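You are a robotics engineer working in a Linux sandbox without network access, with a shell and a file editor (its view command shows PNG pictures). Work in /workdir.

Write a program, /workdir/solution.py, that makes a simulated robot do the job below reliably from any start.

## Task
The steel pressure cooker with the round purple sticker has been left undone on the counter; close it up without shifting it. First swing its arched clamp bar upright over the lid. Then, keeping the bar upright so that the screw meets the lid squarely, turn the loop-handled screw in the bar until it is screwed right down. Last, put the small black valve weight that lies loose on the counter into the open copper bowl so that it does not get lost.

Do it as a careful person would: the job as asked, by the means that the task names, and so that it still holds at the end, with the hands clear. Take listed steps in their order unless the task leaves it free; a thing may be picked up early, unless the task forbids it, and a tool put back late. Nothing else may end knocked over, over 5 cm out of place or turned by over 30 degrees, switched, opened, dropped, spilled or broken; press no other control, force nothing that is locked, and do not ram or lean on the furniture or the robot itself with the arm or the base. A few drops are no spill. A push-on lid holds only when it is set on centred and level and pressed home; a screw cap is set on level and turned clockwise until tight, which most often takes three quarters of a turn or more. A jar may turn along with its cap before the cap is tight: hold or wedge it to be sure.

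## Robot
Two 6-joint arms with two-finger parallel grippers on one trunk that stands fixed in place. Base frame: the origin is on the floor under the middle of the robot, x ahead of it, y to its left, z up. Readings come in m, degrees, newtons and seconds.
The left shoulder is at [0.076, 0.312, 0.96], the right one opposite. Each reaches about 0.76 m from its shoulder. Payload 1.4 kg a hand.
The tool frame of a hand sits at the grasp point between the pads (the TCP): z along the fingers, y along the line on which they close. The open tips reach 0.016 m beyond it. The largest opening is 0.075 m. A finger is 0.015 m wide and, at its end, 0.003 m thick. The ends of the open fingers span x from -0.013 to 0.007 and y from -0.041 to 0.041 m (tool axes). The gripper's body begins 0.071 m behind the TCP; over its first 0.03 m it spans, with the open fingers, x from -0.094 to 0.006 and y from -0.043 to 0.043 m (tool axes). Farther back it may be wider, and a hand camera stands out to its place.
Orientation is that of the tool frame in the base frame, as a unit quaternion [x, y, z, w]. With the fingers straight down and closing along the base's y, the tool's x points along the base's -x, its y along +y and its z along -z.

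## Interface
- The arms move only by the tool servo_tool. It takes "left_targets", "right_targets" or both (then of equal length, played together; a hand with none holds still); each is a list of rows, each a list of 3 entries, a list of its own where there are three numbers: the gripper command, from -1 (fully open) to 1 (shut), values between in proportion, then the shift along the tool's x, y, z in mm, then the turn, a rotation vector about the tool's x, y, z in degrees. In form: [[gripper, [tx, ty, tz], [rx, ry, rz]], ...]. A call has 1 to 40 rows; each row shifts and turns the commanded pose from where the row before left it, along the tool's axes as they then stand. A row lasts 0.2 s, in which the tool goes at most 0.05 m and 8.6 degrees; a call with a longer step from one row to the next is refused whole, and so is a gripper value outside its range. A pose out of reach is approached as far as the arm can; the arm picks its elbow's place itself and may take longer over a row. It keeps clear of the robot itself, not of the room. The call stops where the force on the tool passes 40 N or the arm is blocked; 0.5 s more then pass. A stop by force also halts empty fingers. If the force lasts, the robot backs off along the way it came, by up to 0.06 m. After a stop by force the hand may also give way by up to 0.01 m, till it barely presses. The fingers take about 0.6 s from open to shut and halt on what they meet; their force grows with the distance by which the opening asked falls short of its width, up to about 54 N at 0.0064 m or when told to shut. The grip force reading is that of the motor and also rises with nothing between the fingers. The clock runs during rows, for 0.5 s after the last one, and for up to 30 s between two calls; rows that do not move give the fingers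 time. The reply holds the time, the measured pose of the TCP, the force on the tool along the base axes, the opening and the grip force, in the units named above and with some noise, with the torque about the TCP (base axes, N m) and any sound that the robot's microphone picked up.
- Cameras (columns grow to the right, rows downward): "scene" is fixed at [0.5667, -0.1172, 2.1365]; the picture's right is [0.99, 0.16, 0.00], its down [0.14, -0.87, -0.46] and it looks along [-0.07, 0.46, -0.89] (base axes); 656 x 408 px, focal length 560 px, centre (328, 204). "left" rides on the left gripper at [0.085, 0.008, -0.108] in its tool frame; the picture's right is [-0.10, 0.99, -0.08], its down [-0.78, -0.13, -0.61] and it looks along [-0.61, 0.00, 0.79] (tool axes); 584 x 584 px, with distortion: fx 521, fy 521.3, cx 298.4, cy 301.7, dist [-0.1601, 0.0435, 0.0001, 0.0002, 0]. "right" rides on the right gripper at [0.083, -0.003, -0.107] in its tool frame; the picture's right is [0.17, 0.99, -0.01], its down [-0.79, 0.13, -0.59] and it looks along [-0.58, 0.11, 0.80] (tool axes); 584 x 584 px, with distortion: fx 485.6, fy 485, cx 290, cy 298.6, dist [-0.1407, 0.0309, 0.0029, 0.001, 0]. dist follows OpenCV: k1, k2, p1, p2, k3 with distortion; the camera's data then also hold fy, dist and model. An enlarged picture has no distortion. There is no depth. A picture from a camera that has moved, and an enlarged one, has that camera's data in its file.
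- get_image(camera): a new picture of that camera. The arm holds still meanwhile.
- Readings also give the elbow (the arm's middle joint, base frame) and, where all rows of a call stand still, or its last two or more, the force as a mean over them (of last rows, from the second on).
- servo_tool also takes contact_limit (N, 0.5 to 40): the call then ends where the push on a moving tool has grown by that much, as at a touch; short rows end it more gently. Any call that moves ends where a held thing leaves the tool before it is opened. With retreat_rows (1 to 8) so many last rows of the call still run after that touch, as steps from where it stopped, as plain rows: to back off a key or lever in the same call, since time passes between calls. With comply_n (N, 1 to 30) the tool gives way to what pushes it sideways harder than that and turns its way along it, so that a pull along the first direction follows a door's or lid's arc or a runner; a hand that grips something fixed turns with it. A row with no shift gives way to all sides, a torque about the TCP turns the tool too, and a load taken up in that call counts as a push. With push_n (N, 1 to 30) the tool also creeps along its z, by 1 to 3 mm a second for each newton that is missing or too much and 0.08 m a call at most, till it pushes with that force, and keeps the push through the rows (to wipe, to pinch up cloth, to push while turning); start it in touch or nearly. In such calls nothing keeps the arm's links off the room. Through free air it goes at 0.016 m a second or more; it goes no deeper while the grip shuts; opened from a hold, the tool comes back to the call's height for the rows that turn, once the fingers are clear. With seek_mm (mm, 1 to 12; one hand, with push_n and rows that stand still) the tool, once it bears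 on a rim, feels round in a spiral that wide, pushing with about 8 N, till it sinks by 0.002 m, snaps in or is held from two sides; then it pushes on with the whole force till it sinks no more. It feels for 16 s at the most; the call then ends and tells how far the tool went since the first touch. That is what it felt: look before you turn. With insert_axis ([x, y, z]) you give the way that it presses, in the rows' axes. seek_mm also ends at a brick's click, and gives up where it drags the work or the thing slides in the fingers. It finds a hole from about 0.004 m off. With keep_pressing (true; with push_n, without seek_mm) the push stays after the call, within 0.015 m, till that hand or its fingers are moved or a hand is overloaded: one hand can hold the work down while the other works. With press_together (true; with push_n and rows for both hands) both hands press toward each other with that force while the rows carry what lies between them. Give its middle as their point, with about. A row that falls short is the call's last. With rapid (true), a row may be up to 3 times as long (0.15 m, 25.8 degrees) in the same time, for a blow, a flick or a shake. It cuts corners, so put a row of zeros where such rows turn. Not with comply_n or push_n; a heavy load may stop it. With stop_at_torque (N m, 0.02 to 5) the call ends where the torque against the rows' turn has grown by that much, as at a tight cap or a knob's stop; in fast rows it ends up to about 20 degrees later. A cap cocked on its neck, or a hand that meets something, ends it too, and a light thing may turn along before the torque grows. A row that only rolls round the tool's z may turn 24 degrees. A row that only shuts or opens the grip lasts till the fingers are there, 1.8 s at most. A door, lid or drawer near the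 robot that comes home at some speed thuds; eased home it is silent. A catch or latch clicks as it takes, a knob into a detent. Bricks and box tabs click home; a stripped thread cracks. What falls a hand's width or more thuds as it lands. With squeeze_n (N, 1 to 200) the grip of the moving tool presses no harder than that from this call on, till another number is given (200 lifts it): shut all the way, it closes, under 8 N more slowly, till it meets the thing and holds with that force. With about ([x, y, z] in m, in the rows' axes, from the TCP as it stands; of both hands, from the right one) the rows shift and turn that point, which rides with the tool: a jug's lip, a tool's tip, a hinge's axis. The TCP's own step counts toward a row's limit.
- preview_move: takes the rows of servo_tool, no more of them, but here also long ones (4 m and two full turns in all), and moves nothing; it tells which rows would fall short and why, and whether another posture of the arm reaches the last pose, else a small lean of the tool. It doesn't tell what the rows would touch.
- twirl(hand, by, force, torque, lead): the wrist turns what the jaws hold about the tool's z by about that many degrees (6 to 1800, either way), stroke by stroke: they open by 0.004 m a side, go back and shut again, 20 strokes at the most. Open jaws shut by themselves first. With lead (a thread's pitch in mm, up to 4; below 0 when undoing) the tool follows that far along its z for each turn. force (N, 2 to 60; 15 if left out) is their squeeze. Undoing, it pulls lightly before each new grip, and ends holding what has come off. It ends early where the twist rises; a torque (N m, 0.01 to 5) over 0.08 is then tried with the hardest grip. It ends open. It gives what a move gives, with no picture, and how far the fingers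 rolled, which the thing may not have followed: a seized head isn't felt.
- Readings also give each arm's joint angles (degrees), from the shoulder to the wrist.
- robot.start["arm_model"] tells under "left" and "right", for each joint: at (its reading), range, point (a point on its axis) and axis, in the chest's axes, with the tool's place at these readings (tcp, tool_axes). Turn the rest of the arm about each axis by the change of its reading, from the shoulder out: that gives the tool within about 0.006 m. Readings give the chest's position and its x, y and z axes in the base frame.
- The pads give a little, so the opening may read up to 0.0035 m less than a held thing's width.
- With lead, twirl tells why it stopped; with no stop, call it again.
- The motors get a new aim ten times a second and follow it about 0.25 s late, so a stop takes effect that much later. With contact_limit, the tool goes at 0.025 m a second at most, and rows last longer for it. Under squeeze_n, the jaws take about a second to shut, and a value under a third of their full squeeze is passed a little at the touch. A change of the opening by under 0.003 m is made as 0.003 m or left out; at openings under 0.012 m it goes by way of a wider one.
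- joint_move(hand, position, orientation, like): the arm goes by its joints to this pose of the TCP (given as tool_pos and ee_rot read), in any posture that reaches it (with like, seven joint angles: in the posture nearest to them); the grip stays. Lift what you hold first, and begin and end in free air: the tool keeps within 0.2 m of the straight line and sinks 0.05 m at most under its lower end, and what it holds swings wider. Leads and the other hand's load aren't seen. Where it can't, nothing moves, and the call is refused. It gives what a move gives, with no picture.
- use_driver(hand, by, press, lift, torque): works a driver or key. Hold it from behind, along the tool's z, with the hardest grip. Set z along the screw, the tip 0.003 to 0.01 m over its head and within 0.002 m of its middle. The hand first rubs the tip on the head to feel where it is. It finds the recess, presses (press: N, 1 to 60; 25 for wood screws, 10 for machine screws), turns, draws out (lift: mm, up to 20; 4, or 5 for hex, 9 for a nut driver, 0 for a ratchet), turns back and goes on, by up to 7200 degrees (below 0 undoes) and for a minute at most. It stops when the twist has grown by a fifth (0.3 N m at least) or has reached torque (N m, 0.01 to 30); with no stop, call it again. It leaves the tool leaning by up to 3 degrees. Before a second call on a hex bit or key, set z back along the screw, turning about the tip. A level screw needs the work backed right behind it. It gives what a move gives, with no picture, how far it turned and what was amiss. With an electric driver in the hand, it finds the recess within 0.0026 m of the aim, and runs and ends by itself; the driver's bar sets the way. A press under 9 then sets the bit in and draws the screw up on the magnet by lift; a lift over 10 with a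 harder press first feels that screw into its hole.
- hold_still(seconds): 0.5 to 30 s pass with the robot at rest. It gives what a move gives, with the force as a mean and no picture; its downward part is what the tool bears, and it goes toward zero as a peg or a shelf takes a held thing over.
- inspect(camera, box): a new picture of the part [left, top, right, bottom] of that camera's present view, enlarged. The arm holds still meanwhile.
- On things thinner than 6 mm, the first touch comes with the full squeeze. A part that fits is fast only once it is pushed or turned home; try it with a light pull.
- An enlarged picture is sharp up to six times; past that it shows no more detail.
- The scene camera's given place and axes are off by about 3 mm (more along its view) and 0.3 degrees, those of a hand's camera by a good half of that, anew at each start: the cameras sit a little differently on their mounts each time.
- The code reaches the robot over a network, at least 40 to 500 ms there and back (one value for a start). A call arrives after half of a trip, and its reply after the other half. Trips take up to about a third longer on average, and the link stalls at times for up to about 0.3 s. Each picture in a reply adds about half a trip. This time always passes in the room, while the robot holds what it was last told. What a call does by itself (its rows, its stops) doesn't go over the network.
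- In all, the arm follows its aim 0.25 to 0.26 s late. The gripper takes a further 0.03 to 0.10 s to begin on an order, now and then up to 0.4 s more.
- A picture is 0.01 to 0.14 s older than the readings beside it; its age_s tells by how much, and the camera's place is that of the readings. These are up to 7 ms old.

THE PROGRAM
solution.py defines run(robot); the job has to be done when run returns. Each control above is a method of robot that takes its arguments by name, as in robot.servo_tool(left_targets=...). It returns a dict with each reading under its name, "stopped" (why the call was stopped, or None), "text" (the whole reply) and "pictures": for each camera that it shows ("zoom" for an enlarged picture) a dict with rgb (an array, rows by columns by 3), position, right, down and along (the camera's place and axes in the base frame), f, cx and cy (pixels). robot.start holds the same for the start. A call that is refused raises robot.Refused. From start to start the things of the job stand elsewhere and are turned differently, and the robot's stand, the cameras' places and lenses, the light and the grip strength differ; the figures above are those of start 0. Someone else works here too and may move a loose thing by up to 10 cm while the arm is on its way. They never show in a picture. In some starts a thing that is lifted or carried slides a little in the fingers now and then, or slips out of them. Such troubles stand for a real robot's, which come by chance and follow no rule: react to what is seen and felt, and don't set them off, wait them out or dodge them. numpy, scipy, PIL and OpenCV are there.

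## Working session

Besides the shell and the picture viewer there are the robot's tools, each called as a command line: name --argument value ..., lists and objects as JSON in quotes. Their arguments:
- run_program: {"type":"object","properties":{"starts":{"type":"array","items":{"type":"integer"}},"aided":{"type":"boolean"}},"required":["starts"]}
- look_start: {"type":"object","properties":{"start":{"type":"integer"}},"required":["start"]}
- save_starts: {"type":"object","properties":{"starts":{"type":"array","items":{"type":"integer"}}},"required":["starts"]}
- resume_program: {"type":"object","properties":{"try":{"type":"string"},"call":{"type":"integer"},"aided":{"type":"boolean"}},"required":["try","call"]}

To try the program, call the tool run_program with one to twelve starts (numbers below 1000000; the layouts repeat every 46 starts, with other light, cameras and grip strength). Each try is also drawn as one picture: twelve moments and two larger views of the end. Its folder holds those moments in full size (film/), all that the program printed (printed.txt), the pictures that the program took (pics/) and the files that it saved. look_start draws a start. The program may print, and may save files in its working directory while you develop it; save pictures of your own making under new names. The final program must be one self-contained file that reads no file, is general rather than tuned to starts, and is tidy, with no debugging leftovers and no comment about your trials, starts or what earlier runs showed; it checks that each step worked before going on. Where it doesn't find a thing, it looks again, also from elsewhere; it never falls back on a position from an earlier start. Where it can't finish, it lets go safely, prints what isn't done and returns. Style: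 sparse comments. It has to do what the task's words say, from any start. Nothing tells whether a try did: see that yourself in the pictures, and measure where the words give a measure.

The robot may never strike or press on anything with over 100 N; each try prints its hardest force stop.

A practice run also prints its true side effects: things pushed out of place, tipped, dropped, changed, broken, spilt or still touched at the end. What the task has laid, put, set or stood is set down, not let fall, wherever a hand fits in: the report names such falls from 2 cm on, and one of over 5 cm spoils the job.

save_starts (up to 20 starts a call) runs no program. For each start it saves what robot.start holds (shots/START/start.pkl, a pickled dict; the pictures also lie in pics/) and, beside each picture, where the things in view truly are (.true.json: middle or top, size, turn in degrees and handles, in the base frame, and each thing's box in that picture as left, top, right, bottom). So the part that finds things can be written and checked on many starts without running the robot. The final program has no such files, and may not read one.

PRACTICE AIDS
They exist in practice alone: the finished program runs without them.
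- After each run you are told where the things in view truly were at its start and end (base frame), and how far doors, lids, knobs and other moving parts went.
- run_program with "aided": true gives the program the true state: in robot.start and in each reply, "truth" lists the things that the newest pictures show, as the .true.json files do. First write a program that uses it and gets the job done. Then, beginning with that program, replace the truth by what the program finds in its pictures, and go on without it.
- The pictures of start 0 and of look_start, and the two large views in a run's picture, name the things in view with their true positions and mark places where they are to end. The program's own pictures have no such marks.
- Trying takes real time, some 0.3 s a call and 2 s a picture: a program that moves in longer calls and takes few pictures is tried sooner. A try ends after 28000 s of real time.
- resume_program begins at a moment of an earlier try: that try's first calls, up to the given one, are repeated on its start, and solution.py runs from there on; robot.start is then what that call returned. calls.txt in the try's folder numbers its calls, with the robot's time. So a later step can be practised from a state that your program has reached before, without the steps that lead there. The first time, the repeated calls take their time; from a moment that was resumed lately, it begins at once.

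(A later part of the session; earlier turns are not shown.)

```bash
cd /workdir/dev; cat src/c_view.py; cat src/e_find.py
```

```text
# ---------------------------------------------------------------- pictures

EDGE_LEVEL = 0.035


class View:
    """A pinhole picture with its edges."""

    def __init__(self, rgb, eye, axes, focal, centre):
        self.rgb, self.eye, self.axes, self.focal, self.centre, self.mount = rgb, eye, axes, focal, centre, None
        tones = cv2.GaussianBlur(np.log(rgb.astype(np.float32) + 25), (0, 0), 0.9)
        tones = tones @ np.float32([[0.33, 1, 0.5], [0.33, 0, -1], [0.33, -1, 0.5]])
        slope = (cv2.Sobel(tones, -1, 1, 0) + 1j * cv2.Sobel(tones, -1, 0, 1)) / 8
        self.edges = (slope**2).sum(-1).astype(np.complex64)
        self.clear = np.pad(np.ones(np.subtract(self.edges.shape, 6), bool), 3)

    @classmethod
    def of(cls, picture):
        rgb, focal, centre = np.asarray(picture["rgb"], np.uint8), picture["f"], (picture["cx"], picture["cy"])
        if "dist" in picture:
            lens = lens_matrix(focal, centre)
            lens[1, 1], focal, centre = picture["fy"], 0.65 * focal, 0.7 * np.array(centre)
            maps = cv2.initUndistortRectifyMap(lens, np.array(picture["dist"], float), None, lens_matrix(focal, centre),
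                                               [int(0.7 * n) for n in rgb.shape[1::-1]], cv2.CV_32FC1)
            smooth = cv2.GaussianBlur(rgb, (0, 0), 0.6)
            rgb = cv2.remap(smooth, *maps, cv2.INTER_LINEAR, borderMode=cv2.BORDER_REPLICATE)
        axes = np.column_stack([picture[key] for key in ("right", "down", "along")])
        return cls(rgb, np.array(picture["position"], float), axes, focal, centre)

    def from_above(self, middle, half_size, pixel):
        """The same picture as a camera would take it that looks straight down."""
        axes, focal = np.diag([1.0, -1, -1]), (self.eye[2] - middle[2]) / pixel
        centre = (np.array(half_size) - ((middle - self.eye) @ axes)[:2]) / pixel
        warp = lens_matrix(focal, centre) @ axes @ self.axes @ np.linalg.inv(lens_matrix(self.focal, self.centre))
        rgb = cv2.warpPerspective(self.rgb, warp, [int(2 * h / pixel) for h in half_size],
                                  flags=cv2.INTER_CUBIC, borderMode=cv2.BORDER_REPLICATE)
        return View(rgb, self.eye, axes, focal, centre)

    def ride_on(self, tcp, error):
        self.mount = tcp, self.eye - tcp, self.axes
        self.eye, self.axes = self.place(error)

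    def place(self, error):
        """The camera's true place, given the shift and turn by which the hand's readings are off."""
        if self.mount is None or error is None:
            return self.eye, self.axes
        (tcp, offset, axes), spin = self.mount, turn(error[3:], 1)
        return tcp + error[:3] + spin @ offset, spin @ axes

    def project(self, points, error=None):
        """Pixels, as column + 1j * row."""
        eye, axes = self.place(error)
        x, y, z = ((points - eye) @ axes).T
        return complex(*self.centre) + self.focal * (x + 1j * y) / np.maximum(z, 1e-3)

    def on_level(self, pixel, height):
        offset = (pixel - complex(*self.centre)) / self.focal
        ray = self.axes @ [offset.real, offset.imag, 1]
        return self.eye + ray * (height - self.eye[2]) / ray[2]

    def at(self, image, pixels):
        return image[tuple(np.int32(np.clip(part + 0.5, 0, size - 1))
                           for part, size in zip((pixels.imag, pixels.real), self.clear.shape))]

    def hide(self, points):
        pixels, mask = self.project(points), np.zeros(self.clear.shape, np.uint8)
        cv2.fillConvexPoly(mask, cv2.convexHull(np.int32(np.clip(np.c_[pixels.real, pixels.imag], -9e3, 9e3))), 1)
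        self.clear &= cv2.dilate(mask, np.ones((11, 11))) == 0
        self.edges *= self.clear

    def trace(self, model, error=None):
        """The model's outline in the picture, and its normals."""
        points, tangents, facing = model.outline(self.place(error)[0])
        pixels = self.project(points, error)
        along = self.project(points + 1e-4 * tangents, error) - pixels
        return pixels, 1j * along / (abs(along) + 1e-12), facing & self.at(self.clear, pixels)

    def contrast(self, pixels, normals, offsets):
        at = pixels[:, None] + normals[:, None] * offsets
        edges = cv2.remap(self.edges[..., None].view(np.float32), np.float32(at.real), np.float32(at.imag),
                          cv2.INTER_LINEAR).view(np.complex64)[..., 0]
        return np.maximum((edges * normals[:, None].conj()**2).real - 0.6 * abs(edges), 0) * 2.5

    def nearby_edges(self, pixels, normals, width):
        offsets = np.linspace(-3, 3, 31) * width
        contrast = self.contrast(pixels, normals, offsets)
        middle = contrast[:, 1:-1]
        peaks = (middle >= contrast[:, :-2]) & (middle > contrast[:, 2:])
        odds = peaks * middle / (middle + EDGE_LEVEL**2) * np.exp(-0.5 * (offsets[1:-1] / width)**2)
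        return odds @ offsets[1:-1] / (odds.sum(1) + 1e-9), odds.max(1)

    def directions(self, blur):
        field = self.edges / (abs(self.edges) + EDGE_LEVEL**2)
        return cv2.GaussianBlur(field[..., None].view(np.float32), (0, 0), blur).view(np.complex64)[..., 0]

    def agreement(self, field, model, error=None):
        pixels, normals, shown = self.trace(model, error)
        return (self.at(field, pixels) / normals**2).real @ shown / np.sqrt(shown.sum() + 10)

    def likeliest(self, field, models, count, differ=tuple.__ne__):
        ranked, kept = sorted(models, key=lambda model: -self.agreement(field, model)), []
        while ranked and len(kept) < count:
            kept.append(ranked[0])
            ranked = [model for model in ranked if differ(model, kept[-1])]
        return kept

    def best_shift(self, field, model, error, reach):
        """The shift in the picture, within reach pixels, that lays the outline along the most edges."""
        pixels, normals, shown = self.trace(model, error)
        padded, size = np.pad(field, reach), 2 * reach + 1
        score = np.zeros((reach + 1, reach + 1))
        for pixel, normal in zip(np.round(pixels[shown]), normals[shown].astype(np.complex64)):
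            row, column = int(pixel.imag), int(pixel.real)
            score += (padded[row:row + size:2, column:column + size:2] / normal**2).real
        row, column = np.unravel_index(score.argmax(), score.shape)
        return score.max(), complex(2 * column - reach, 2 * row - reach)

    def circles(self, radii, count):
        """The best round outlines, as (pixel, radius, roundness)."""
        field, scores = self.directions(0.5), []
        for radius in radii:
            span = np.arange(-int(radius) - 3, int(radius) + 4)
            grid = span + 1j * span[:, None]
            ring = np.exp(-(abs(grid) - radius)**2)
            ring = ring / ring.sum() * np.exp(2j * np.angle(grid))
            scores.append(cv2.filter2D(field.real, -1, ring.real) + cv2.filter2D(field.imag, -1, ring.imag))
        best, which = np.max(scores, 0), np.argmax(scores, 0)
        rows, columns = np.nonzero(best == cv2.dilate(best, np.ones((7, 7))))
        return [(columns[i] + 1j * rows[i], radii[which[rows[i], columns[i]]], best[rows[i], columns[i]])
                for i in np.argsort(-best[rows, columns])[:count]]


def lens_matrix(focal, centre):
    return np.array([[focal, 0, centre[0]], [0, focal, centre[1]], [0, 0, 1]], float)


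def box_around(picture, view, middle, radius):
    x, y, depth = (middle - view.eye) @ view.axes
    size, scale = np.shape(picture["rgb"])[1::-1], picture["f"] / max(depth, 0.05)
    half = min(radius * scale, min(size) / 2)
    centre = np.clip([picture["cx"] + x * scale, picture["cy"] + y * scale], half, np.subtract(size, half))
    return [int(edge) for edge in np.r_[centre - half, centre + half]]


def refine(model, spread, views, error=NO_ERROR, error_spread=NO_ERROR, likely_error=NO_ERROR):
    """Draw a model's outline onto the edges; the spreads tell how freely each number may change."""
    first, spread = np.r_[model, likely_error], np.r_[spread, error_spread]
    steps = np.diag(spread)[spread > 0]
    change = (np.r_[model, error] - first)[spread > 0] / spread[spread > 0]

    def split(values):
        return type(model)(*values[:-6]), values[-6:]

    for width in (3, 2.5, 2, 2, 1.5, 1.5, 1, 1):
        values = first + change @ steps
        normal, pull = np.eye(len(steps)), -change
        for view in views:
            pixels, normals, shown = view.trace(*split(values))
            gaps, trust = view.nearby_edges(pixels, normals, width)
            slopes = np.array([((view.trace(*split(values + 0.01 * step))[0] - pixels) * normals.conj()).real * 100
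                               for step in steps])
            weighted = slopes * trust * shown / (3 * width)**2
            normal, pull = normal + weighted @ slopes.T, pull + weighted @ gaps
        change = change + np.linalg.solve(normal, pull)
    return split(first + change @ steps)


def support(model, view, error=None):
    """How well the picture's edges back the model's outline, from 0 to 1."""
    pixels, normals, shown = view.trace(model, error)
    return view.nearby_edges(pixels, normals, 1.2)[1] @ shown / max(shown.sum(), 0.3 * len(shown))


def best_fit(models, spread, view, reach, keep=3):
    """The best of these guesses, each slid over the fixed camera's picture."""
    field, ranked = view.directions(1.5), []
    for model in models:
        score, shift = view.best_shift(field, model, None, reach)
        middle = model.middle
        x, y, _ = view.on_level(view.project(middle) + shift, middle[2]) - middle
        ranked.append((score, model._replace(x=model.x + x, y=model.y + y)))
    fits = [refine(model, spread, [view])[0] for _, model in sorted(ranked)[-keep:]]
    return max(fits, key=lambda model: support(model, view))


def hand_error(model, view, likely, spread, nearer=()):
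    """How far the hand's readings are off, from where its camera sees a thing whose place is known."""
    field, ray = view.directions(1.5), model.middle - view.eye
    depth = ray @ view.axes[:, 2]

    def shifted(error, pixels):
        return error - np.r_[view.axes @ [pixels.real, pixels.imag, 0] * depth / view.focal, 0, 0, 0]

    def slid(error, around, reach):
        error = shifted(error, view.project(model.middle, around) - view.project(model.middle, error))
        score, pixels = view.best_shift(field, model, error, reach)
        return score, tuple(shifted(error, pixels))

    def fitted(error, around):
        return refine(model, np.zeros(len(model)), [view], error, spread, around)[1]

    def merit(error):
        return support(model, view, error) - 0.002 * length((error - likely) / spread)**2

    reach = int(view.focal * np.hypot(3.5 * spread[0] / max(depth, 0.1), 2.5 * np.radians(spread[3])))
    draws = np.random.default_rng(0).normal(size=(60, 6))
    ranked = sorted(slid(likely + draw * spread, likely, reach) for draw in draws)
    best = max((fitted(error, likely) for _, error in [(0, likely), *ranked[-8:]]), key=merit)
    others = [slid(best + np.r_[distance * unit(ray), 0, 0, 0], best, 6)[1] for distance in nearer]
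    return max([best, *map(fitted, others, others)], key=merit)


def ring(middle, radius, count=40):
    angles = np.arange(count) * 360 / count
    return middle + radius * heading(angles), heading(angles + 90), np.ones(count, bool)


def rod(knots, spacing=0.004):
    """Points and tangents along a rod in the y-z plane; a knot is y, z and the half widths in and across that plane."""
    rows = resample(np.c_[np.zeros(len(knots)), knots], spacing)
    return np.c_[(rows[1:] + rows[:-1]) / 2, unit(np.diff(rows[:, :3], axis=0))]


def rod_outline(rods, origin, frame, scale, eye):
    middle, tangents = origin + scale * rods[:, :3] @ frame.T, rods[:, 5:] @ frame.T
    aside = np.cross(tangents, unit(middle - eye))
    facing, aside = length(aside) > 0.35, unit(aside)
    across = (aside @ frame[:, 0])**2
    aside *= scale * np.sqrt(rods[:, 3]**2 * (1 - across) + rods[:, 4]**2 * across)[:, None]
    return np.r_[middle + aside, middle - aside], np.r_[tangents, tangents], np.r_[facing, facing]


def joined(*outlines):
    return [np.concatenate(parts) for parts in zip(*outlines)]


# ---------------------------------------------------------------- finding things

WORKPLACE, WORKPLACE_SIZE = (0.58, 0.1), (0.42, 0.95)
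LID_SPREAD = Cooker(0.01, 0.01, 0, 0, 0, 0, 0, 0)
COOKER_SPREAD = Cooker(0.01, 0.01, 0, 0, 4, 4, 10, 0.002)
BOWL_SPREAD = Bowl(0.01, 0.01, 0, 0, 0.02, 0.02)
WEIGHT_SPREAD = Weight(0.005, 0.005, 0, 0, 10)
CLAMP_STATES = (70, 45, 0.013), (70, 135, 0.013), (0, SHUT_ANGLE, 0), (0, 70, 0.007), (0, 130, 0.013)


def cooker_guesses(scene):
    top = scene.from_above(np.r_[WORKPLACE, 1.04], WORKPLACE_SIZE, 0.002)
    field, lid_height, guesses = top.directions(1), COUNTER_HEIGHT + HINGE_HEIGHT + LID_HEIGHT, []
    for pixel, radius, _ in top.circles(np.arange(24, 39, 0.7), 14):
        scale = radius * top.eye[2] / (top.focal * LID_RADIUS + radius * lid_height)
        x, y, _ = top.on_level(pixel, lid_height * scale)
        models = [Cooker(x, y, 0, scale, yaw, *state) for yaw, state in product(range(0, 360, 4), CLAMP_STATES)]
        guesses.append(best_fit(top.likeliest(field, models, 16), Cooker(0.01, 0.01, 0, 0.04, 4, 3, 20, 0), top, 4, 4))
    return sorted(guesses, key=lambda model: -support(model, top))


def posed(cooker, view, leeway=18):
    """The cooker as it stands in this picture, searched for part by part near its last known place."""
    lids = [Lid(*cooker)._replace(x=cooker.x + x, y=cooker.y + y) for x, y in product((-0.008, 0, 0.008), repeat=2)]
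    lid, field = best_fit(lids, LID_SPREAD, view, 12, 9), view.directions(2)
    yokes = [Yoke(*lid)._replace(yaw=lid.yaw + more, tilt=tilt)
             for more in range(-leeway, leeway + 1, 2) for tilt in range(0, 72, 2)]
    yokes = view.likeliest(field, yokes, 8, lambda a, b: abs(a.yaw - b.yaw) + abs(a.tilt - b.tilt) > 7)
    models = [Cooker(*yoke)._replace(loop=yoke.loop + more) for yoke in [lid, *yokes] for more in range(-90, 90, 4)]
    models = [Cooker(*lid), *view.likeliest(field, models[:45], 1),
              *view.likeliest(field, models, 8, lambda a, b: length(np.subtract(a, b)) > 9)]

    def merit(fit):
        return support(fit, view) - 0.003 * (abs(fit.yaw - cooker.yaw) + np.clip(abs(fit.tilt - cooker.tilt), 10, 45))

    return max((refine(model, COOKER_SPREAD, [view])[0] for model in models), key=merit)


def measured(guess, view):
    """Like posed, but the cooker's size and the screw's lift are found as well."""
    spread, growths = COOKER_SPREAD._replace(scale=0.03, lift=0.003), np.arange(-0.03, 0.031, 0.01)
    fits = [best_fit([cooker._replace(scale=cooker.scale + more) for more in growths], spread, view, 12)
            for cooker in (guess, posed(guess, view))]
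    cooker = posed(max(fits, key=lambda fit: support(fit, view)), view)
    return best_fit([cooker._replace(lift=lift) for lift in np.arange(0, 0.016, 0.002)], spread, view, 0)


def seen_twice(cooker, view, close, error, spread):
    """The cooker and the hand's error that best fit both the fixed camera's view and the hand's."""
    fits = [refine(cooker._replace(loop=cooker.loop + more), COOKER_SPREAD._replace(lift=0), [view, close],
                   error, spread, error) for more in (0, 7, 15, -12)]
    return max(fits, key=lambda fit: support(fit[0], view) + support(fit[0], close, fit[1]))


def spindle_lift(cooker, view, error):
    """The screw's lift, from the length of dark spindle between the bar and the loop, and how clearly that shows."""
    heights, axis = np.arange(0.11, 0.175, 0.0004), cooker.frame(cooker.tilt)[:, 2]
    aside = unit(np.cross(axis, cooker.middle - view.eye))
    strip = [view.at(view.rgb, view.project(cooker.point(heights[:, None], cooker.tilt) + offset * aside, error))
             for offset in np.linspace(-0.0025, 0.0025, 11)]
    steps = 5 * gaussian_filter1d(np.log(np.mean(strip, -1) + 15).mean(0), 1.5, order=1)
    options = [(np.sqrt(max(-steps[low], 0) * max(steps[high], 0)) - abs(steps[low + 6:high - 5]).max(),
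                heights[high] - heights[low] - BARE_SPINDLE)
               for low in np.flatnonzero(abs(heights - CROWN_HEIGHT) < 0.006) for high in range(low + 34, low + 90)]
    clarity, lift = max(options)
    return lift, np.clip(clarity, 0, 0.5)


def fingertip_shift(fingers, view):
    """The shift to where the fixed camera shows the fingertips, if they are plainly not where they should be."""
    field, tip = view.directions(1.5), fingers.pose[0] + fingers.pose[1] @ TIP
    (near, _), (far, shift) = (view.best_shift(field, fingers, None, reach) for reach in (4, 48))
    if far < max(1.7 * near, (0.44 + 0.0015 * abs(shift)) * view.trace(fingers)[2].sum(), 27):
        return np.zeros(3)
    return view.on_level(view.project(tip) + shift, tip[2]) - tip


def bowl_guesses(scene, cooker):
    level = Bowl(*WORKPLACE, cooker.counter, cooker.scale)
    top = scene.from_above(level.middle, WORKPLACE_SIZE, 0.002)
    guesses = []
    for pixel, _, _ in top.circles(cooker.scale * np.array([28, 29, 30]), 25):
        x, y, _ = top.on_level(pixel, level.middle[2])
        guesses.append(refine(level._replace(x=x, y=y), BOWL_SPREAD, [top])[0])
    return sorted(guesses, key=lambda bowl: -bowl_likeness(bowl, top))


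def bowl_likeness(bowl, view):
    wall = np.vstack([ring(bowl.middle, r * bowl.scale)[0] for r in (0.02, 0.035, 0.05)])
    red, green, _ = np.log(view.at(view.rgb, view.project(wall)) + 10.0).T
    return support(bowl, view) * np.clip(np.median(red - green) / 0.4, 0, 1)


def colours_around(view, middle, radii):
    return np.array([view.at(view.rgb, view.project(ring(middle, radius)[0])) for radius in radii], float)


def hue(colours):
    tones = np.log(colours + 15)
    return tones - tones.mean(-1, keepdims=True)


def warmth(colours):
    return np.maximum(np.float32(colours[..., 0]) - colours[..., 2], 0) + 5


def darkness(weight, view):
    """How much darker than the ground the head's flank is; glare may make its top look bright."""
    light = np.log(colours_around(view, weight.head, weight.scale * np.r_[0.007:0.0115:0.0005, 0.018]).max(-1) + 15)
    return np.median(light[-1]) - np.percentile(light[:-1].min(0), 60)


def blackness(weight, view):
    """From 0 to 1: how plainly a dark, colourless thing lies here, with wood or copper around it."""
    inside, around = (colours_around(view, weight.middle, weight.scale * np.linspace(first, first + 0.006, 7))
                      for first in (0.002, 0.016))
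    cold = 1 - np.percentile(warmth(inside), 70) / np.percentile(warmth(around), 30)
    dark = 1 - (np.percentile(inside[..., 0], 15) + 5) / (np.median(around[..., 0]) + 5)
    return max(cold, 0) * np.clip(2 * dark, 0, 1)


def black_spots(top, level):
    warm = warmth(top.rgb)
    lack = cv2.medianBlur(np.uint8(warm.clip(0, 255)), 31) / cv2.GaussianBlur(warm, (0, 0), 3.5)
    rows, columns = np.nonzero((lack == cv2.dilate(lack, np.ones((11, 11)))) & (lack > 1.25))
    spots = [level.moved_to(top.on_level(pixel, level.middle[2])) for pixel in columns + 1j * rows]
    return [(blackness(spot, top), spot) for spot in spots]


def bowl_floor(bowl, view):
    level = Weight(*bowl[:4])
    return view.from_above(level.middle, (0.08, 0.08), 0.0015), level


def newly_black(top, level, earlier_top, earlier_level):
    """Whether a black thing lies on the bowl's floor that is no mere reflection, which was there earlier too."""
    def earlier(spot):
        return blackness(spot.moved_to(spot.middle - level.middle + earlier_level.middle), earlier_top)

    return any(length(spot.middle - level.middle) < 0.045 and black - earlier(spot) > 0.18
               for black, spot in black_spots(top, level))


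def weight_guesses(view, cooker):
    """Round or black spots of the weight's size with the counter's colour all around, likeliest first."""
    level = Weight(*WORKPLACE, cooker.counter, cooker.scale)
    top = view.from_above(level.head, WORKPLACE_SIZE, 0.0015)
    spots = [(0.7 * black, spot) for black, spot in black_spots(top, level)]
    for pixel, _, roundness in top.circles(cooker.scale * np.array([5.8, 6.5, 7.2]), 150):
        spot = level.moved_to(top.on_level(pixel, level.head[2]))
        spots.append((roundness * (0.5 + np.clip(darkness(spot, top), 0, 0.5)), spot))
    wood = np.median(hue(colours_around(view, cooker.point(-HINGE_HEIGHT), (0.13, 0.15, 0.17))), (0, 1))

    def likeness(score, spot):
        ground = hue(colours_around(top, spot.head, (0.018, 0.024, 0.03)))
        return score * np.exp(-(length(ground - wood) / 0.2)**2).mean()

    kept = []
    for score, spot in sorted(((likeness(score, spot), spot) for score, spot in spots), reverse=True):
        in_reach = min(length(spot.middle - arm_root(side)) for side in SIDES) < 0.8
        if (score > 0.15 and in_reach and view.at(view.clear, view.project(spot.middle))
                and all(length(spot.middle - other.middle) > 0.015 for other in kept)):
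            kept.append(spot)
    return kept


def is_weight(weight, view):
    return support(weight, view) * min(max(darkness(weight, view), blackness(weight, view)), 0.7) > 0.36


def weight_poses(weight):
    return [weight._replace(yaw=yaw, lean=lean) for yaw, lean in [(0, 0), (0, 180), *product(range(0, 360, 20), [80])]]
```

```bash
cd /workdir/dev; cat src/g_job.py
```

```text
# ---------------------------------------------------------------- the job

UPRIGHT = 11
SHUT, NEARLY_SHUT = 3, 13
ATTEMPTS = 7
RETREAT = (0.01, 0), (0.03, 0.003), (0.06, 0.02), (0.09, 0.03)
LOOKOUTS = [(aside, -15, 65, 83, 90, roll) for aside, roll in ((-15, -90), (15, 90), (-25, 90), (25, -90))]


def came_to_stop(looks, seats):
    """Whether the loop stays at its only likely seat under a further push, or the pot begins to go along with it."""
    near = [cooker for cooker in looks if cooker.loop - max(seats) < NEARLY_SHUT]
    if len(near) < 2 or near[-1] is not looks[-1]:
        return False
    if len(seats) == 1 and sum(cooker.loop - max(seats) < SHUT for cooker in near) >= 2:
        return True
    return near[-2].loop - near[-1].loop < 2 and (length(near[-1].hinge - near[0].hinge) > 0.002
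                                                  or near[0].yaw - near[-1].yaw > 2)


class Job:
    def __init__(self, robot):
        self.robot = robot
        self.arms = {side: Arm(robot, side) for side in SIDES}
        self.latest = {}
        self.cooker = self.bowl = self.empty_floor = self.arm_out = None
        self.evidence, self.lifted = Counter(), False

    # ---- looking

    def view_of(self, camera, picture):
        view = View.of(picture)
        for arm in self.arms.values():
            parts = hand_parts(arm.pose, arm.gap)
            if camera == arm.side:
                view.ride_on(arm.reading[0], arm.error)
            for part in {arm.side: parts[:3], "scene": parts[2:]}.get(camera, []):
                view.hide(part)
        return view

    def look(self, camera):
        picture = self.robot.get_image(camera=camera)["pictures"][camera]
        view = self.view_of(camera, picture)
        self.latest[camera] = picture, view
        return view

    def zoom(self, camera, middle, radius):
        box = box_around(*self.latest[camera], middle, radius)
        return self.view_of(camera, self.robot.inspect(camera=camera, box=box)["pictures"]["zoom"])

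    def align(self, arm, model, least=0.3, nearer=()):
        """Learn the hand's error from its view of a known thing. Gives that view, or None if the thing isn't there."""
        view = self.look(arm.side)
        error = hand_error(model, view, arm.error, arm.doubt * ERROR_SPREAD, nearer)
        if support(model, view, error) < least:
            return None
        arm.error, arm.doubt = error, 0.4
        return view

    def search(self, spot, name):
        """Look with the fixed camera, then again with the arms elsewhere, and through the hands' cameras."""
        self.withdraw()
        found = spot("scene")
        for lookout, arm in product(LOOKOUTS, self.arms.values()):
            found = found or self.look_out(arm, lookout, spot)
        if not found:
            raise Failed(f"the {name} is not in sight")
        return found

    def look_out(self, arm, lookout, spot):
        toward = -SIDES[arm.side] * bearing(self.cooker.hinge - arm_root(arm.side)) if self.cooker else 0
        arm.jaws(MAX_GAP)
        arm.take([min(toward + lookout[0], 60), *lookout[1:]])
        found = spot("scene")
        if self.cooker and not found:
            self.align(arm, self.cooker)
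            found = spot(arm.side)
        arm.take([0, *FOLDED])
        return found

    def spot_cooker(self, camera):
        if camera != "scene":
            return None
        known = [self.cooker] if self.cooker else []
        for guess in known + cooker_guesses(self.look(camera))[:3]:
            view = self.zoom(camera, guess.point(0.06, guess.tilt), 0.16)
            cooker = measured(guess, view)
            if support(cooker, view) > 0.45:
                return cooker.facing(known[0].yaw if known else 180)
        return None

    def spot_bowl(self, camera):
        for guess in bowl_guesses(self.look(camera), self.cooker)[:3]:
            view = self.zoom(camera, guess.middle, 0.12)
            bowl = best_fit([guess], BOWL_SPREAD, view, 10)
            if bowl_likeness(bowl, view) > 0.35:
                return bowl
        return None

    def spot_weight(self, camera):
        for guess in weight_guesses(self.look(camera), self.cooker)[:4]:
            view = self.zoom(camera, guess.middle, 0.09 if camera == "scene" else 0.18)
            weight = best_fit(weight_poses(guess), WEIGHT_SPREAD, view, 14, 20)
            if is_weight(weight, view):
                return weight
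        return None

    def weight_in_bowl(self):
        floor = bowl_floor(self.bowl, self.zoom("scene", self.bowl.middle, 0.12))
        if not self.lifted:
            self.empty_floor = floor
        return newly_black(*floor, *self.empty_floor)

    def watch(self, arm=None):
        """Bring the cooker's state up to date, and with it the error of the hand that is near it."""
        cooker = self.cooker
        view = self.zoom("scene", cooker.point(0.08, cooker.tilt), 0.145)
        hidden_by_hand = view.trace(cooker)[2].mean() < 0.25
        if not hidden_by_hand:
            cooker = posed(cooker, view)
            if support(cooker, view) < 0.2:
                raise Failed("the cooker is not where it was")
        if arm:
            close = self.align(arm, self.seated(cooker), 0.25)
            if close is None:
                raise Failed("the hand's camera does not see the screw")
            self.count_turns(cooker, *spindle_lift(cooker, close, arm.error))
            cooker, arm.error = seen_twice(self.seated(cooker), view, close, arm.error, arm.doubt * ERROR_SPREAD)
            if arm.gap < 2 * PUSH_GAP:
                arm.error = arm.error + np.r_[fingertip_shift(Fingertips(arm.pose, arm.gap), view), 0, 0, 0]
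        self.cooker = self.seated(cooker)

    def seated(self, cooker):
        return cooker.seated_at(max(cooker.seats, key=lambda seat: self.evidence[seat]))

    def likely_seats(self, earlier=()):
        best = round(self.cooker.seat)
        enough = self.evidence[best] / 2 - 0.1
        return {best} | {seat for seat in self.cooker.seats
                         if seat < self.cooker.loop + 6 and (seat in earlier or self.evidence[seat] > enough)}

    def count_turns(self, cooker, lift, clarity):
        """The screw's lift tells the half turns that are left; each look adds to the evidence for them."""
        for seat in cooker.seats:
            fit = np.exp(-((cooker.seated_at(seat).lift - lift) / 0.0015)**2)
            self.evidence[seat] += clarity * (fit - self.evidence[seat]) * 0.7

    # ---- moving

    def room(self, arm, pose):
        hand = pose[0] + hand_points(arm.gap)[::3] @ pose[1].T
        return min(self.cooker.clearance(hand), self.cooker.clearance(arm_points(arm.side, pose)) - 0.035,
                   self.bowl.headroom(hand, 0) if self.bowl else hand[:, 2].min() - self.cooker.counter)

    def travel(self, arm, pose, room=0.06):
        """Go by the joints, along the shortest of a few routes that leaves about this much room."""
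        if self.arm_out is not arm:
            self.withdraw()
        ends = arm.aim, arm.as_read(pose)
        first, last, *over = (solve_arm(arm.side, *nearest_pose(arm.side, *raised(end, height)))[0]
                              for height in (0, 0.09) for end in ends)
        folded = [np.r_[joints[0], FOLDED] for joints in (first, last)]
        routes = [[arm.truly(p) for p in joint_route(arm.side, [first, *out, *middle, *back, last])]
                  for out, middle, back in product(([], over[:1]), ([], folded[:1], folded), ([], over[1:]))]
        self.arm_out, arm.lead, arm.doubt = arm, np.zeros(3), 1.0
        costs = [sum(1 + shortfall(self.room(arm, p), room, room / 5)**2 for p in route) for route in routes]
        arm.follow(routes[np.argmin(costs)])

    def withdraw(self):
        arm = self.arm_out
        if arm:
            self.travel(arm, arm.truly(place_arm(arm.side, [arm.posture[0], *FOLDED])[0]))
            self.arm_out = None
            arm.anchor()

    def raise_arms(self):
        cooker = self.spot_cooker("scene")
        for arm in self.arms.values():
            arm.take(*plan_rise(arm, cooker))
            arm.anchor()

    def best_arm(self, plan):
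        (cost, *result), arm = min(((plan(arm), arm) for arm in self.arms.values()), key=lambda pair: pair[0][0])
        if cost > COST_LIMIT:
            raise Failed("neither arm can safely get at the work")
        return arm, *result

    # ---- the bar

    def swing_bar(self):
        planned = self.cooker
        arm, opening, pose_at = self.best_arm(lambda arm: plan_swing(arm, planned))
        arm.jaws(opening)
        self.travel(arm, backed_off(pose_at(planned, planned.tilt), STAND_OFF))
        self.watch(arm)
        home = self.cooker
        if length(home.middle - planned.middle) > 0.015:
            raise Failed("the cooker has been moved")
        try:
            for distance in (STAND_OFF, 0.055, 0.028, 0):
                arm.settle(backed_off(pose_at(home, home.tilt), distance))
                if 0 < distance < STAND_OFF and not self.align(arm, home, 0.22):
                    raise Failed("the screw is not where it was")
            arm.jaws(0, squeeze=5)
            self.lift_bar(arm, home, pose_at)
        finally:
            arm.jaws(opening)
            arm.track([raised(backed_off(arm.pose, distance), height) for distance, height in RETREAT], 0.01)
        self.cooker = self.cooker._replace(loop=home.loop)
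        self.watch()

    def lift_bar(self, arm, home, pose_at):
        """Follow the bar's arc; wherever the pot begins to slide, the hand gives way by as much."""
        aimed, give = home.tilt, np.zeros(3)
        self.watch()
        for goal in (56, 40, 22, 8, 2, 0, -1):
            seen = self.cooker
            if arm.gap < 0.004:
                raise Failed("the screw is not between the fingers")
            if seen.tilt > 15:
                give += np.clip(home.point(0.13, seen.tilt) - seen.middle, -0.007, 0.007)
            if seen.tilt > max(goal, 1.5):
                tilts = np.linspace(aimed, max(aimed - seen.tilt, -10) + goal, 5)[1:]
                poses = [raised(pose_at(home, tilt), -SINK * (1 - tilt / home.tilt)) for tilt in tilts]
                arm.follow([(pos + give, axes) for pos, axes in poses], 0.006)
                aimed, self.cooker = tilts[-1], seen._replace(tilt=goal, loop=home.loop)
                self.watch()

    # ---- the screw

    def check_upright(self):
        if self.cooker.tilt > UPRIGHT:
            raise Failed("the bar does not stay upright")

    def turn_screw(self):
        self.check_upright()
        arm, axes = self.best_arm(lambda arm: plan_push(arm, self.cooker))
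        arm.jaws(PUSH_GAP)
        self.travel(arm, raised(push_pose(self.cooker, axes, (-0.09, -0.04)), -0.025))
        self.watch(arm)
        axes, tight = plan_push(arm, self.cooker)[1], False
        for _ in range(12):
            arm.settle(push_pose(self.cooker, axes, (-0.065, -0.025)), 0.015)
            self.watch(arm)
            self.check_upright()
            if tight and self.cooker.unscrewed < NEARLY_SHUT:
                return
            tight = self.stroke(arm, axes)
        raise Failed("the screw does not go down")

    def stroke(self, arm, axes):
        """Push one end of the loop round by up to half a turn, by sight. Tells whether the screw came to its stop."""
        radius, path = PUSH_RADIUS * self.cooker.scale, self.cooker

        def move(points, step=0.006):
            arm.track([push_pose(path, axes, point) for point in points], step)

        loop_end = (bearing(axes @ WEDGE[:, 2]) + 90 - path.yaw - path.loop + 58) % 180 - 58
        tip = loop_end - np.interp(loop_end, [-20, 30, 70], [38, 45, 32])
        entry = stroke_point(tip, radius)
        move([(-0.065, entry[1]), (-0.05, entry[1]), entry], 0.012)
        looks, seats = [], self.likely_seats()
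        try:
            while not came_to_stop(looks, seats):
                shut_at = loop_end + path.loop - max(seats)
                last = shut_at + 25 if shut_at < STROKE_END + 30 else STROKE_END
                if not looks:
                    step = max(min(shut_at - 30, loop_end + 70) - tip, 1)
                elif shut_at < last:
                    step = np.clip(0.7 * min(self.cooker.loop - max(seats), shut_at - tip - 10), 4, 60)
                else:
                    step = 180
                goal = min(tip + step, last)
                move([stroke_point(a, radius) for a in np.linspace(tip, goal, int(abs(goal - tip) / 20) + 2)[1:]])
                self.cooker, tip = self.cooker._replace(loop=path.loop - max(goal - loop_end, 0)), goal
                if tip == last:
                    return False
                self.watch(arm)
                self.check_upright()
                looks, seats = [*looks, self.cooker], self.likely_seats(seats)
                if tip - loop_end > path.loop - self.cooker.loop + 45:
                    return False
            self.evidence = Counter({max(seats): 1})
            return True
        finally:
            arm.lead = np.zeros(3)
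            clear = stroke_point(min(tip, STROKE_END) - 25, radius + 0.003)
            move([clear, (-0.065, clear[1])], 0.01)

    def close_cooker(self):
        cooker = self.search(self.spot_cooker, "cooker")
        self.evidence = Counter({min(cooker.seats, key=lambda seat: abs(seat - cooker.seat)): 0.02})
        self.cooker = self.seated(cooker)
        self.bowl = self.spot_bowl("scene")
        if self.cooker.tilt > UPRIGHT:
            self.swing_bar()
        self.turn_screw()

    # ---- the weight

    def close_in(self, arm, weight, poses):
        """Go through these poses, with a look at the weight before each step."""
        self.travel(arm, poses[0])
        for pose in poses[1:]:
            if not self.align(arm, weight, 0.35, (-0.024, -0.016, -0.008, 0.008, 0.016, 0.024)):
                arm.follow(poses[:1])
                raise Failed("the weight is not where it was")
            arm.settle(pose)

    def pull(self, arm, weight, poses):
        start, end = poses
        arm.jaws(0, squeeze=25)
        self.close_in(arm, weight, [raised(hover(start), 0.025), raised(hover(start, 0.5), 0.025),
                                    raised(start, 0.03), start])
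        arm.track(between(start, end, 0.015, 8), 0.005)
        arm.follow([raised(end, 0.04)], 0.008)

    def pick(self, arm, weight, pose):
        arm.jaws(PICK_GAP)
        self.close_in(arm, weight, [hover(pose, part) for part in (1.1, 0.65, 0.3, 0)])
        arm.jaws(0, squeeze=25)
        if arm.holding:
            self.lifted = True
            arm.follow([raised(hover(pose, 0.3), 0.025)], 0.01)
        if not arm.holding:
            raise Failed("the weight is not between the fingers")

    def place(self, arm):
        """Tells whether the bowl was there to take the weight."""
        pose = plan_release(arm, self.bowl, self.cooker)[1]
        self.travel(arm, raised(backed_off(pose, 0.06), self.bowl.middle[2] + 0.045 - pose[0][2]), 0.04)
        if not self.align(arm, self.bowl):
            return False
        pose = plan_release(arm, self.bowl, self.cooker)[1]
        above = self.bowl.middle[2] + 0.03 - pose[0][2]
        for part in (1, 0.6):
            arm.track([poised(pose, part * above)])
            if not self.align(arm, self.bowl):
                arm.follow([poised(pose, above + 0.02)])
                return False
        arm.settle(raised(pose, -0.004), 0.005)
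        arm.jaws(RELEASE_GAP)
        arm.track([poised(pose, 0.01), poised(pose, above)], 0.008)
        return True

    def carry(self, arm, weight, pose):
        try:
            self.pick(arm, weight, pose)
            for _ in range(3):
                if self.place(arm):
                    return
                self.travel(arm, hover(pose), 0.04)
                self.bowl = self.spot_bowl("scene") or self.bowl
            raise Failed("the bowl is not where it was")
        finally:
            if arm.holding:
                self.travel(arm, hover(pose), 0.04)
                arm.settle(pose)
                arm.jaws(PICK_GAP)
                arm.follow([hover(pose)])

    def plan_fetch(self, arm, weight):
        release_cost, release = plan_release(arm, self.bowl, self.cooker)
        pick_cost, pose = plan_pick(arm, weight, self.bowl, self.cooker, release)
        pull_cost, poses = plan_pull(arm, weight, self.bowl, self.cooker)
        if pull_cost < pick_cost:
            return release_cost + pull_cost, self.pull, poses
        return release_cost + pick_cost, self.carry, pose

    def stow_weight(self):
        for _ in range(4):
            self.bowl = self.search(self.spot_bowl, "bowl")
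            if self.weight_in_bowl():
                return
            weight = self.search(self.spot_weight, "weight")
            arm, fetch, plan = self.best_arm(lambda arm: self.plan_fetch(arm, weight))
            fetch(arm, weight, plan)
        raise Failed("the weight does not show in the bowl")

    def recheck_cooker(self):
        self.withdraw()
        self.watch()
        if self.cooker.tilt > UPRIGHT or self.cooker.unscrewed > 2 * NEARLY_SHUT:
            self.close_cooker()

    def persist(self, step):
        for _ in range(ATTEMPTS):
            try:
                step()
                return True
            except (Failed, self.robot.Refused) as trouble:
                print("Trouble:", trouble)
        return False


def run(robot):
    job = Job(robot)
    job.persist(job.raise_arms)
    if not job.persist(job.close_cooker):
        print("Not done: the cooker is not closed, and the valve weight is not in the bowl.")
    elif not job.persist(job.stow_weight):
        print("Not done: the cooker is closed, but the valve weight is not in the bowl.")
    elif not job.persist(job.recheck_cooker):
        print("Not done: the valve weight is in the bowl, but the cooker no longer shows as closed.")
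    else:
        print("Done: the cooker is closed and the valve weight is in the bowl.")
    job.persist(job.withdraw)
```

```bash
cd /workdir/dev; cat t45.py; echo ------; cat t60.py; echo -----; cat t65.py; echo ----; cat src/z_spy.py
```

```text
import build,time,sys
from vis import *
from common import *
from multiprocessing import Pool
m=build.load('a_geom','b_arm','c_view','d_model','e_find')
def one(s):
    st,th=load(s); T={k:pick(th,k) for k in ('yoke','clamp screw','pressure cooker valve','copper')}; c0=true_cooker(m,T)
    V=m.View.of(st['pictures']['scene']); t=time.time()
    G=m.cooker_guesses(V); rank=[i for i,g in enumerate(G) if m.length(g.middle-c0.middle)<0.03]
    c=G[rank[0]] if rank else c0; other=[m.support(g,V) for i,g in enumerate(G) if i not in rank][0]
    return [s,(rank+[-1])[0],m.support(c,V),other,c.scale-c0.scale,m.wrap(c.yaw-c0.yaw),c.tilt-c0.tilt,m.wrap(c.loop-c0.loop,180),time.time()-t]
with Pool(2) as p: R=np.array(p.map(one,starts()))
np.set_printoptions(precision=2)
print(R.min(0),R.mean(0),R.max(0),sep='\n'); print(R[(R[:,1]!=0)|(abs(R[:,5:8]).max(1)>10)])
------
from show import *
from multiprocessing import Pool
def work(run):
    L=[x for x in data(run) if x['name']=='scene' and x['tag']=='stow_weight/spot_bowl']
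    if not L: return None
    d=L[0]; tc=true_cooker(m,d['truth']); V=view(d); G=m.cooker_guesses(V)
    i=int(np.argmin([m.length(g.middle-tc.middle)+abs(m.wrap(g.yaw-tc.yaw,180))*.002 for g in G[:3]])); g=G[i]
    return '%s:%d/%.3f/%.0f/%.0f'%(run[9:],i,g.scale-tc.scale,m.wrap(g.yaw-tc.yaw,180),m.wrap(g.loop-tc.loop,180))
if __name__=='__main__':
    runs=[p.split('/')[2] for p in sorted(glob.glob('../runs/02[012]*/data.pkl'))]
    print(*Pool(2).map(work,runs,1))
-----
from show import *
D=data('026_71'); tc=true_cooker(m,D[0]['truth']); print(np.round(tc,3))
i=[i for i,x in enumerate(D) if x['name']=='scene'][2]; V=view(D[i]); print(D[i]['n'])
top=V.from_above(np.r_[m.WORKPLACE,1.04],m.WORKPLACE_SIZE,.002); G=m.cooker_guesses(V)
for g in G[:4]: print(np.round(g,3),round(m.support(g,top),2))
Z=view(D[i+1]); c=m.measured(G[0],Z); print('measured',np.round(c,3),m.support(c,Z)); c=m.measured(tc._replace(rise=0),Z); print('from truth',np.round(c,3),m.support(c,Z))
for p,r,q in top.circles(np.arange(24,39,.7),40):
    if m.length(top.on_level(p,tc.point(m.LID_HEIGHT)[2])-tc.point(m.LID_HEIGHT))<.04: print('circle',p,r,q)
print(top.project(tc.point(m.LID_HEIGHT)),abs(top.project(tc.point(m.LID_HEIGHT)+m.X*m.LID_RADIUS*tc.scale)-top.project(tc.point(m.LID_HEIGHT))),[round(float(q),2) for p,r,q in top.circles(np.arange(24,39,.7),14)])
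----


import pickle, time as _time, sys as _sys
LOG=open('log.txt','w')
def log(*a): print(*a,file=LOG,flush=True)
def r1(v,k=1000): return np.round(np.array(v)*k).astype(int).tolist()
class Spy:
    def __init__(s,robot):
        s.r=robot; s.start=robot.start; s.Refused=robot.Refused; s.th={}; s.pics=[]; s.n=0; s.stack=[]; s.job=None; s.t=0; s.note(robot.start,{}); s.c0=s.cooker()
    def note(s,r,kw):
        for t in r.get('truth',[]):
            for k in ('yoke','clamp screw','pressure cooker valve','copper weighing'):
                if t['name'].startswith(k): s.th[k.replace(' weighing','')]=dict(t,n=s.n)
        s.t=r.get('time',s.t)
        if 'left_tool_pos' in r: s.reading={k:v for k,v in r.items() if k.endswith(('tool_pos','ee_rot','gap'))}
        for k,p in r.get('pictures',{}).items():
            j=s.job
            s.pics.append(dict(tag='/'.join(s.stack),n=s.n,name=k,camera=kw.get('camera'),cam=p,truth=dict(s.th),reading=s.reading,cooker=j and j.cooker and tuple(j.cooker),bowl=j and j.bowl and tuple(j.bowl),arms=j and {a.side:(a.error,a.doubt,a.gap) for a in j.arms.values()}))
    def __getattr__(s,n):
        def f(**kw):
            r=getattr(s.r,n)(**kw); s.n+=1; s.note(r,kw)
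            if r.get('stopped') or 'out of reach' in r['text']: t=r['stopped'] or r['text'][r['text'].index('out of reach'):].split('\n')[0][48:]; log('STOP',s.n,t[:100])
            return r
        return f
    def cooker(s):
        if 'yoke' not in s.th or 'clamp screw' not in s.th: return None
        y,sc=s.th['yoke'],s.th['clamp screw']; piv=np.array(y['pivot']); lift=0.0141*sc['now']/1023; S=length(np.array(sc['centre'])-piv)/(0.1574+lift)
        return Cooker(piv[0],piv[1],piv[2]-0.9924*S,S,bearing(y['axis'])-90,y['now'],8+sc['now'],lift)
    def txt(s):
        c=s.cooker()
        return '%.0f/%.0f/%.0fmm/%.0f'%(c.tilt,c.loop-8,length(c.hinge-s.c0.hinge)*1000,wrap(c.yaw-s.c0.yaw)) if c else ''
def _wrap(name):
    old=getattr(Job,name)
    def f(self,*a,**k):
        S=self.robot; S.job=self; S.stack.append(name); out='EXC'
        try: out=old(self,*a,**k); return out
        except Failed as e: out='FAILED '+str(e); raise
        finally:
            S.stack.pop(); c=self.cooker; arm=a[0] if a and isinstance(a[0],Arm) else None; t=''
            if name=='watch' and c: t='seen %.1f/%.0f(lift%+.0f) true %s'%(c.tilt,c.unscrewed,100*np.diff(sorted([0,*self.evidence.values()]))[-1],S.txt()); S.pics[-1]['after']=tuple(c)
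            if name in('watch','align') and arm: t+=' err %s %s'%(r1(arm.error[:3]),r1(arm.error[3:],10))
            if name in('watch','align') or name[:4]=='spot': t+=' sup %.2f'%LAST[0]
            if name=='align': S.pics[-1].update(model=(type(a[1]).__name__,tuple(a[1])),result=arm.error); t+=' '+type(a[1]).__name__+(' UNSEEN' if out is None else '')
            if name[:4]=='spot' and isinstance(out,tuple): S.pics[-1].update(model=(type(out).__name__,tuple(out)),result=None); t+=' %s'%np.round(out,3).tolist()
            if name=='spot_weight': w=S.th.get('pressure cooker valve',{}); t+=' true %s %s'%(w.get('centre'),w.get('tilt'))
            if name in('travel','pick','place','pull'): t+=' %s %s gap %.1f'%(arm.side,r1(solve_arm(arm.side,*arm.reading)[0],1),arm.gap*1000)
            if name=='plan_fetch': t+=' %s %.0f'%(arm.side,out[0])
            if name=='stroke': t+=' skew %.0f'%wrap(c.yaw+180-bearing(a[1]@WEDGE[:,2]))
            if not (name=='align' and S.stack[-1]=='watch'): log(' '*len(S.stack)+name,S.n,t,out if isinstance(out,(str,bool,np.bool_)) else '')
    setattr(Job,name,f)
for _n in list(vars(Job)):
    if not _n.startswith('_') and _n not in('room','zoom','look','view_of','persist','best_arm','check_upright','seated','likely_seats','count_turns','close_in','search','withdraw','look_out') and callable(getattr(Job,_n)): _wrap(_n)
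LAST=[0]; _support=support
def support(*a): LAST[0]=_support(*a); return LAST[0]
_fs=fingertip_shift
def fingertip_shift(*a):
    s=_fs(*a)
    if s.any(): log('STOP',0,'   TIP',r1(s))
    return s
_send=Arm.send; SENT=[]
def _sd(self,rows,**k):
    aim=self.aim
    try: return _send(self,rows,**k)
    finally: SENT.append(dict(n=self.robot.n,tag='/'.join(self.robot.stack),side=self.side,aim=aim,reading=self.reading,joints=self.joints,gap=self.gap,error=self.error,lead=self.lead,grip=self.grip))
Arm.send=_sd
_run=run
ATTEMPTS=OPT.get('attempts',3)
if OPT.get('collect'):
    _stow=Job.stow_weight
    def _sw(self):
        if not hasattr(self,'collected'):
            self.collected=self.withdraw(); self.robot.stack.append('collect')
            for g in weight_guesses(self.look('scene'),self.cooker)[:6]: self.zoom('scene',g.middle,0.09); self.robot.pics[-1]['guess']=tuple(g)
            self.robot.stack.pop()
        _stow(self)
    Job.stow_weight=_sw
if OPT.get('swing'): Job.turn_screw=lambda self:None
if OPT.get('noweight'): Job.stow_weight=lambda self:None
def run(robot):
    S=Spy(robot)
    try: _run(S)
    finally:
        pickle.dump(S.pics,open('data.pkl','wb')); pickle.dump(SENT,open('sent.pkl','wb')); print('END',S.txt(),'cpu %.0f'%_time.process_time())
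if OPT.get('limit'): COST_LIMIT=OPT['limit']
if OPT.get('closed'): Job.turn_screw=lambda self:None; Job.recheck_cooker=lambda self:None
```

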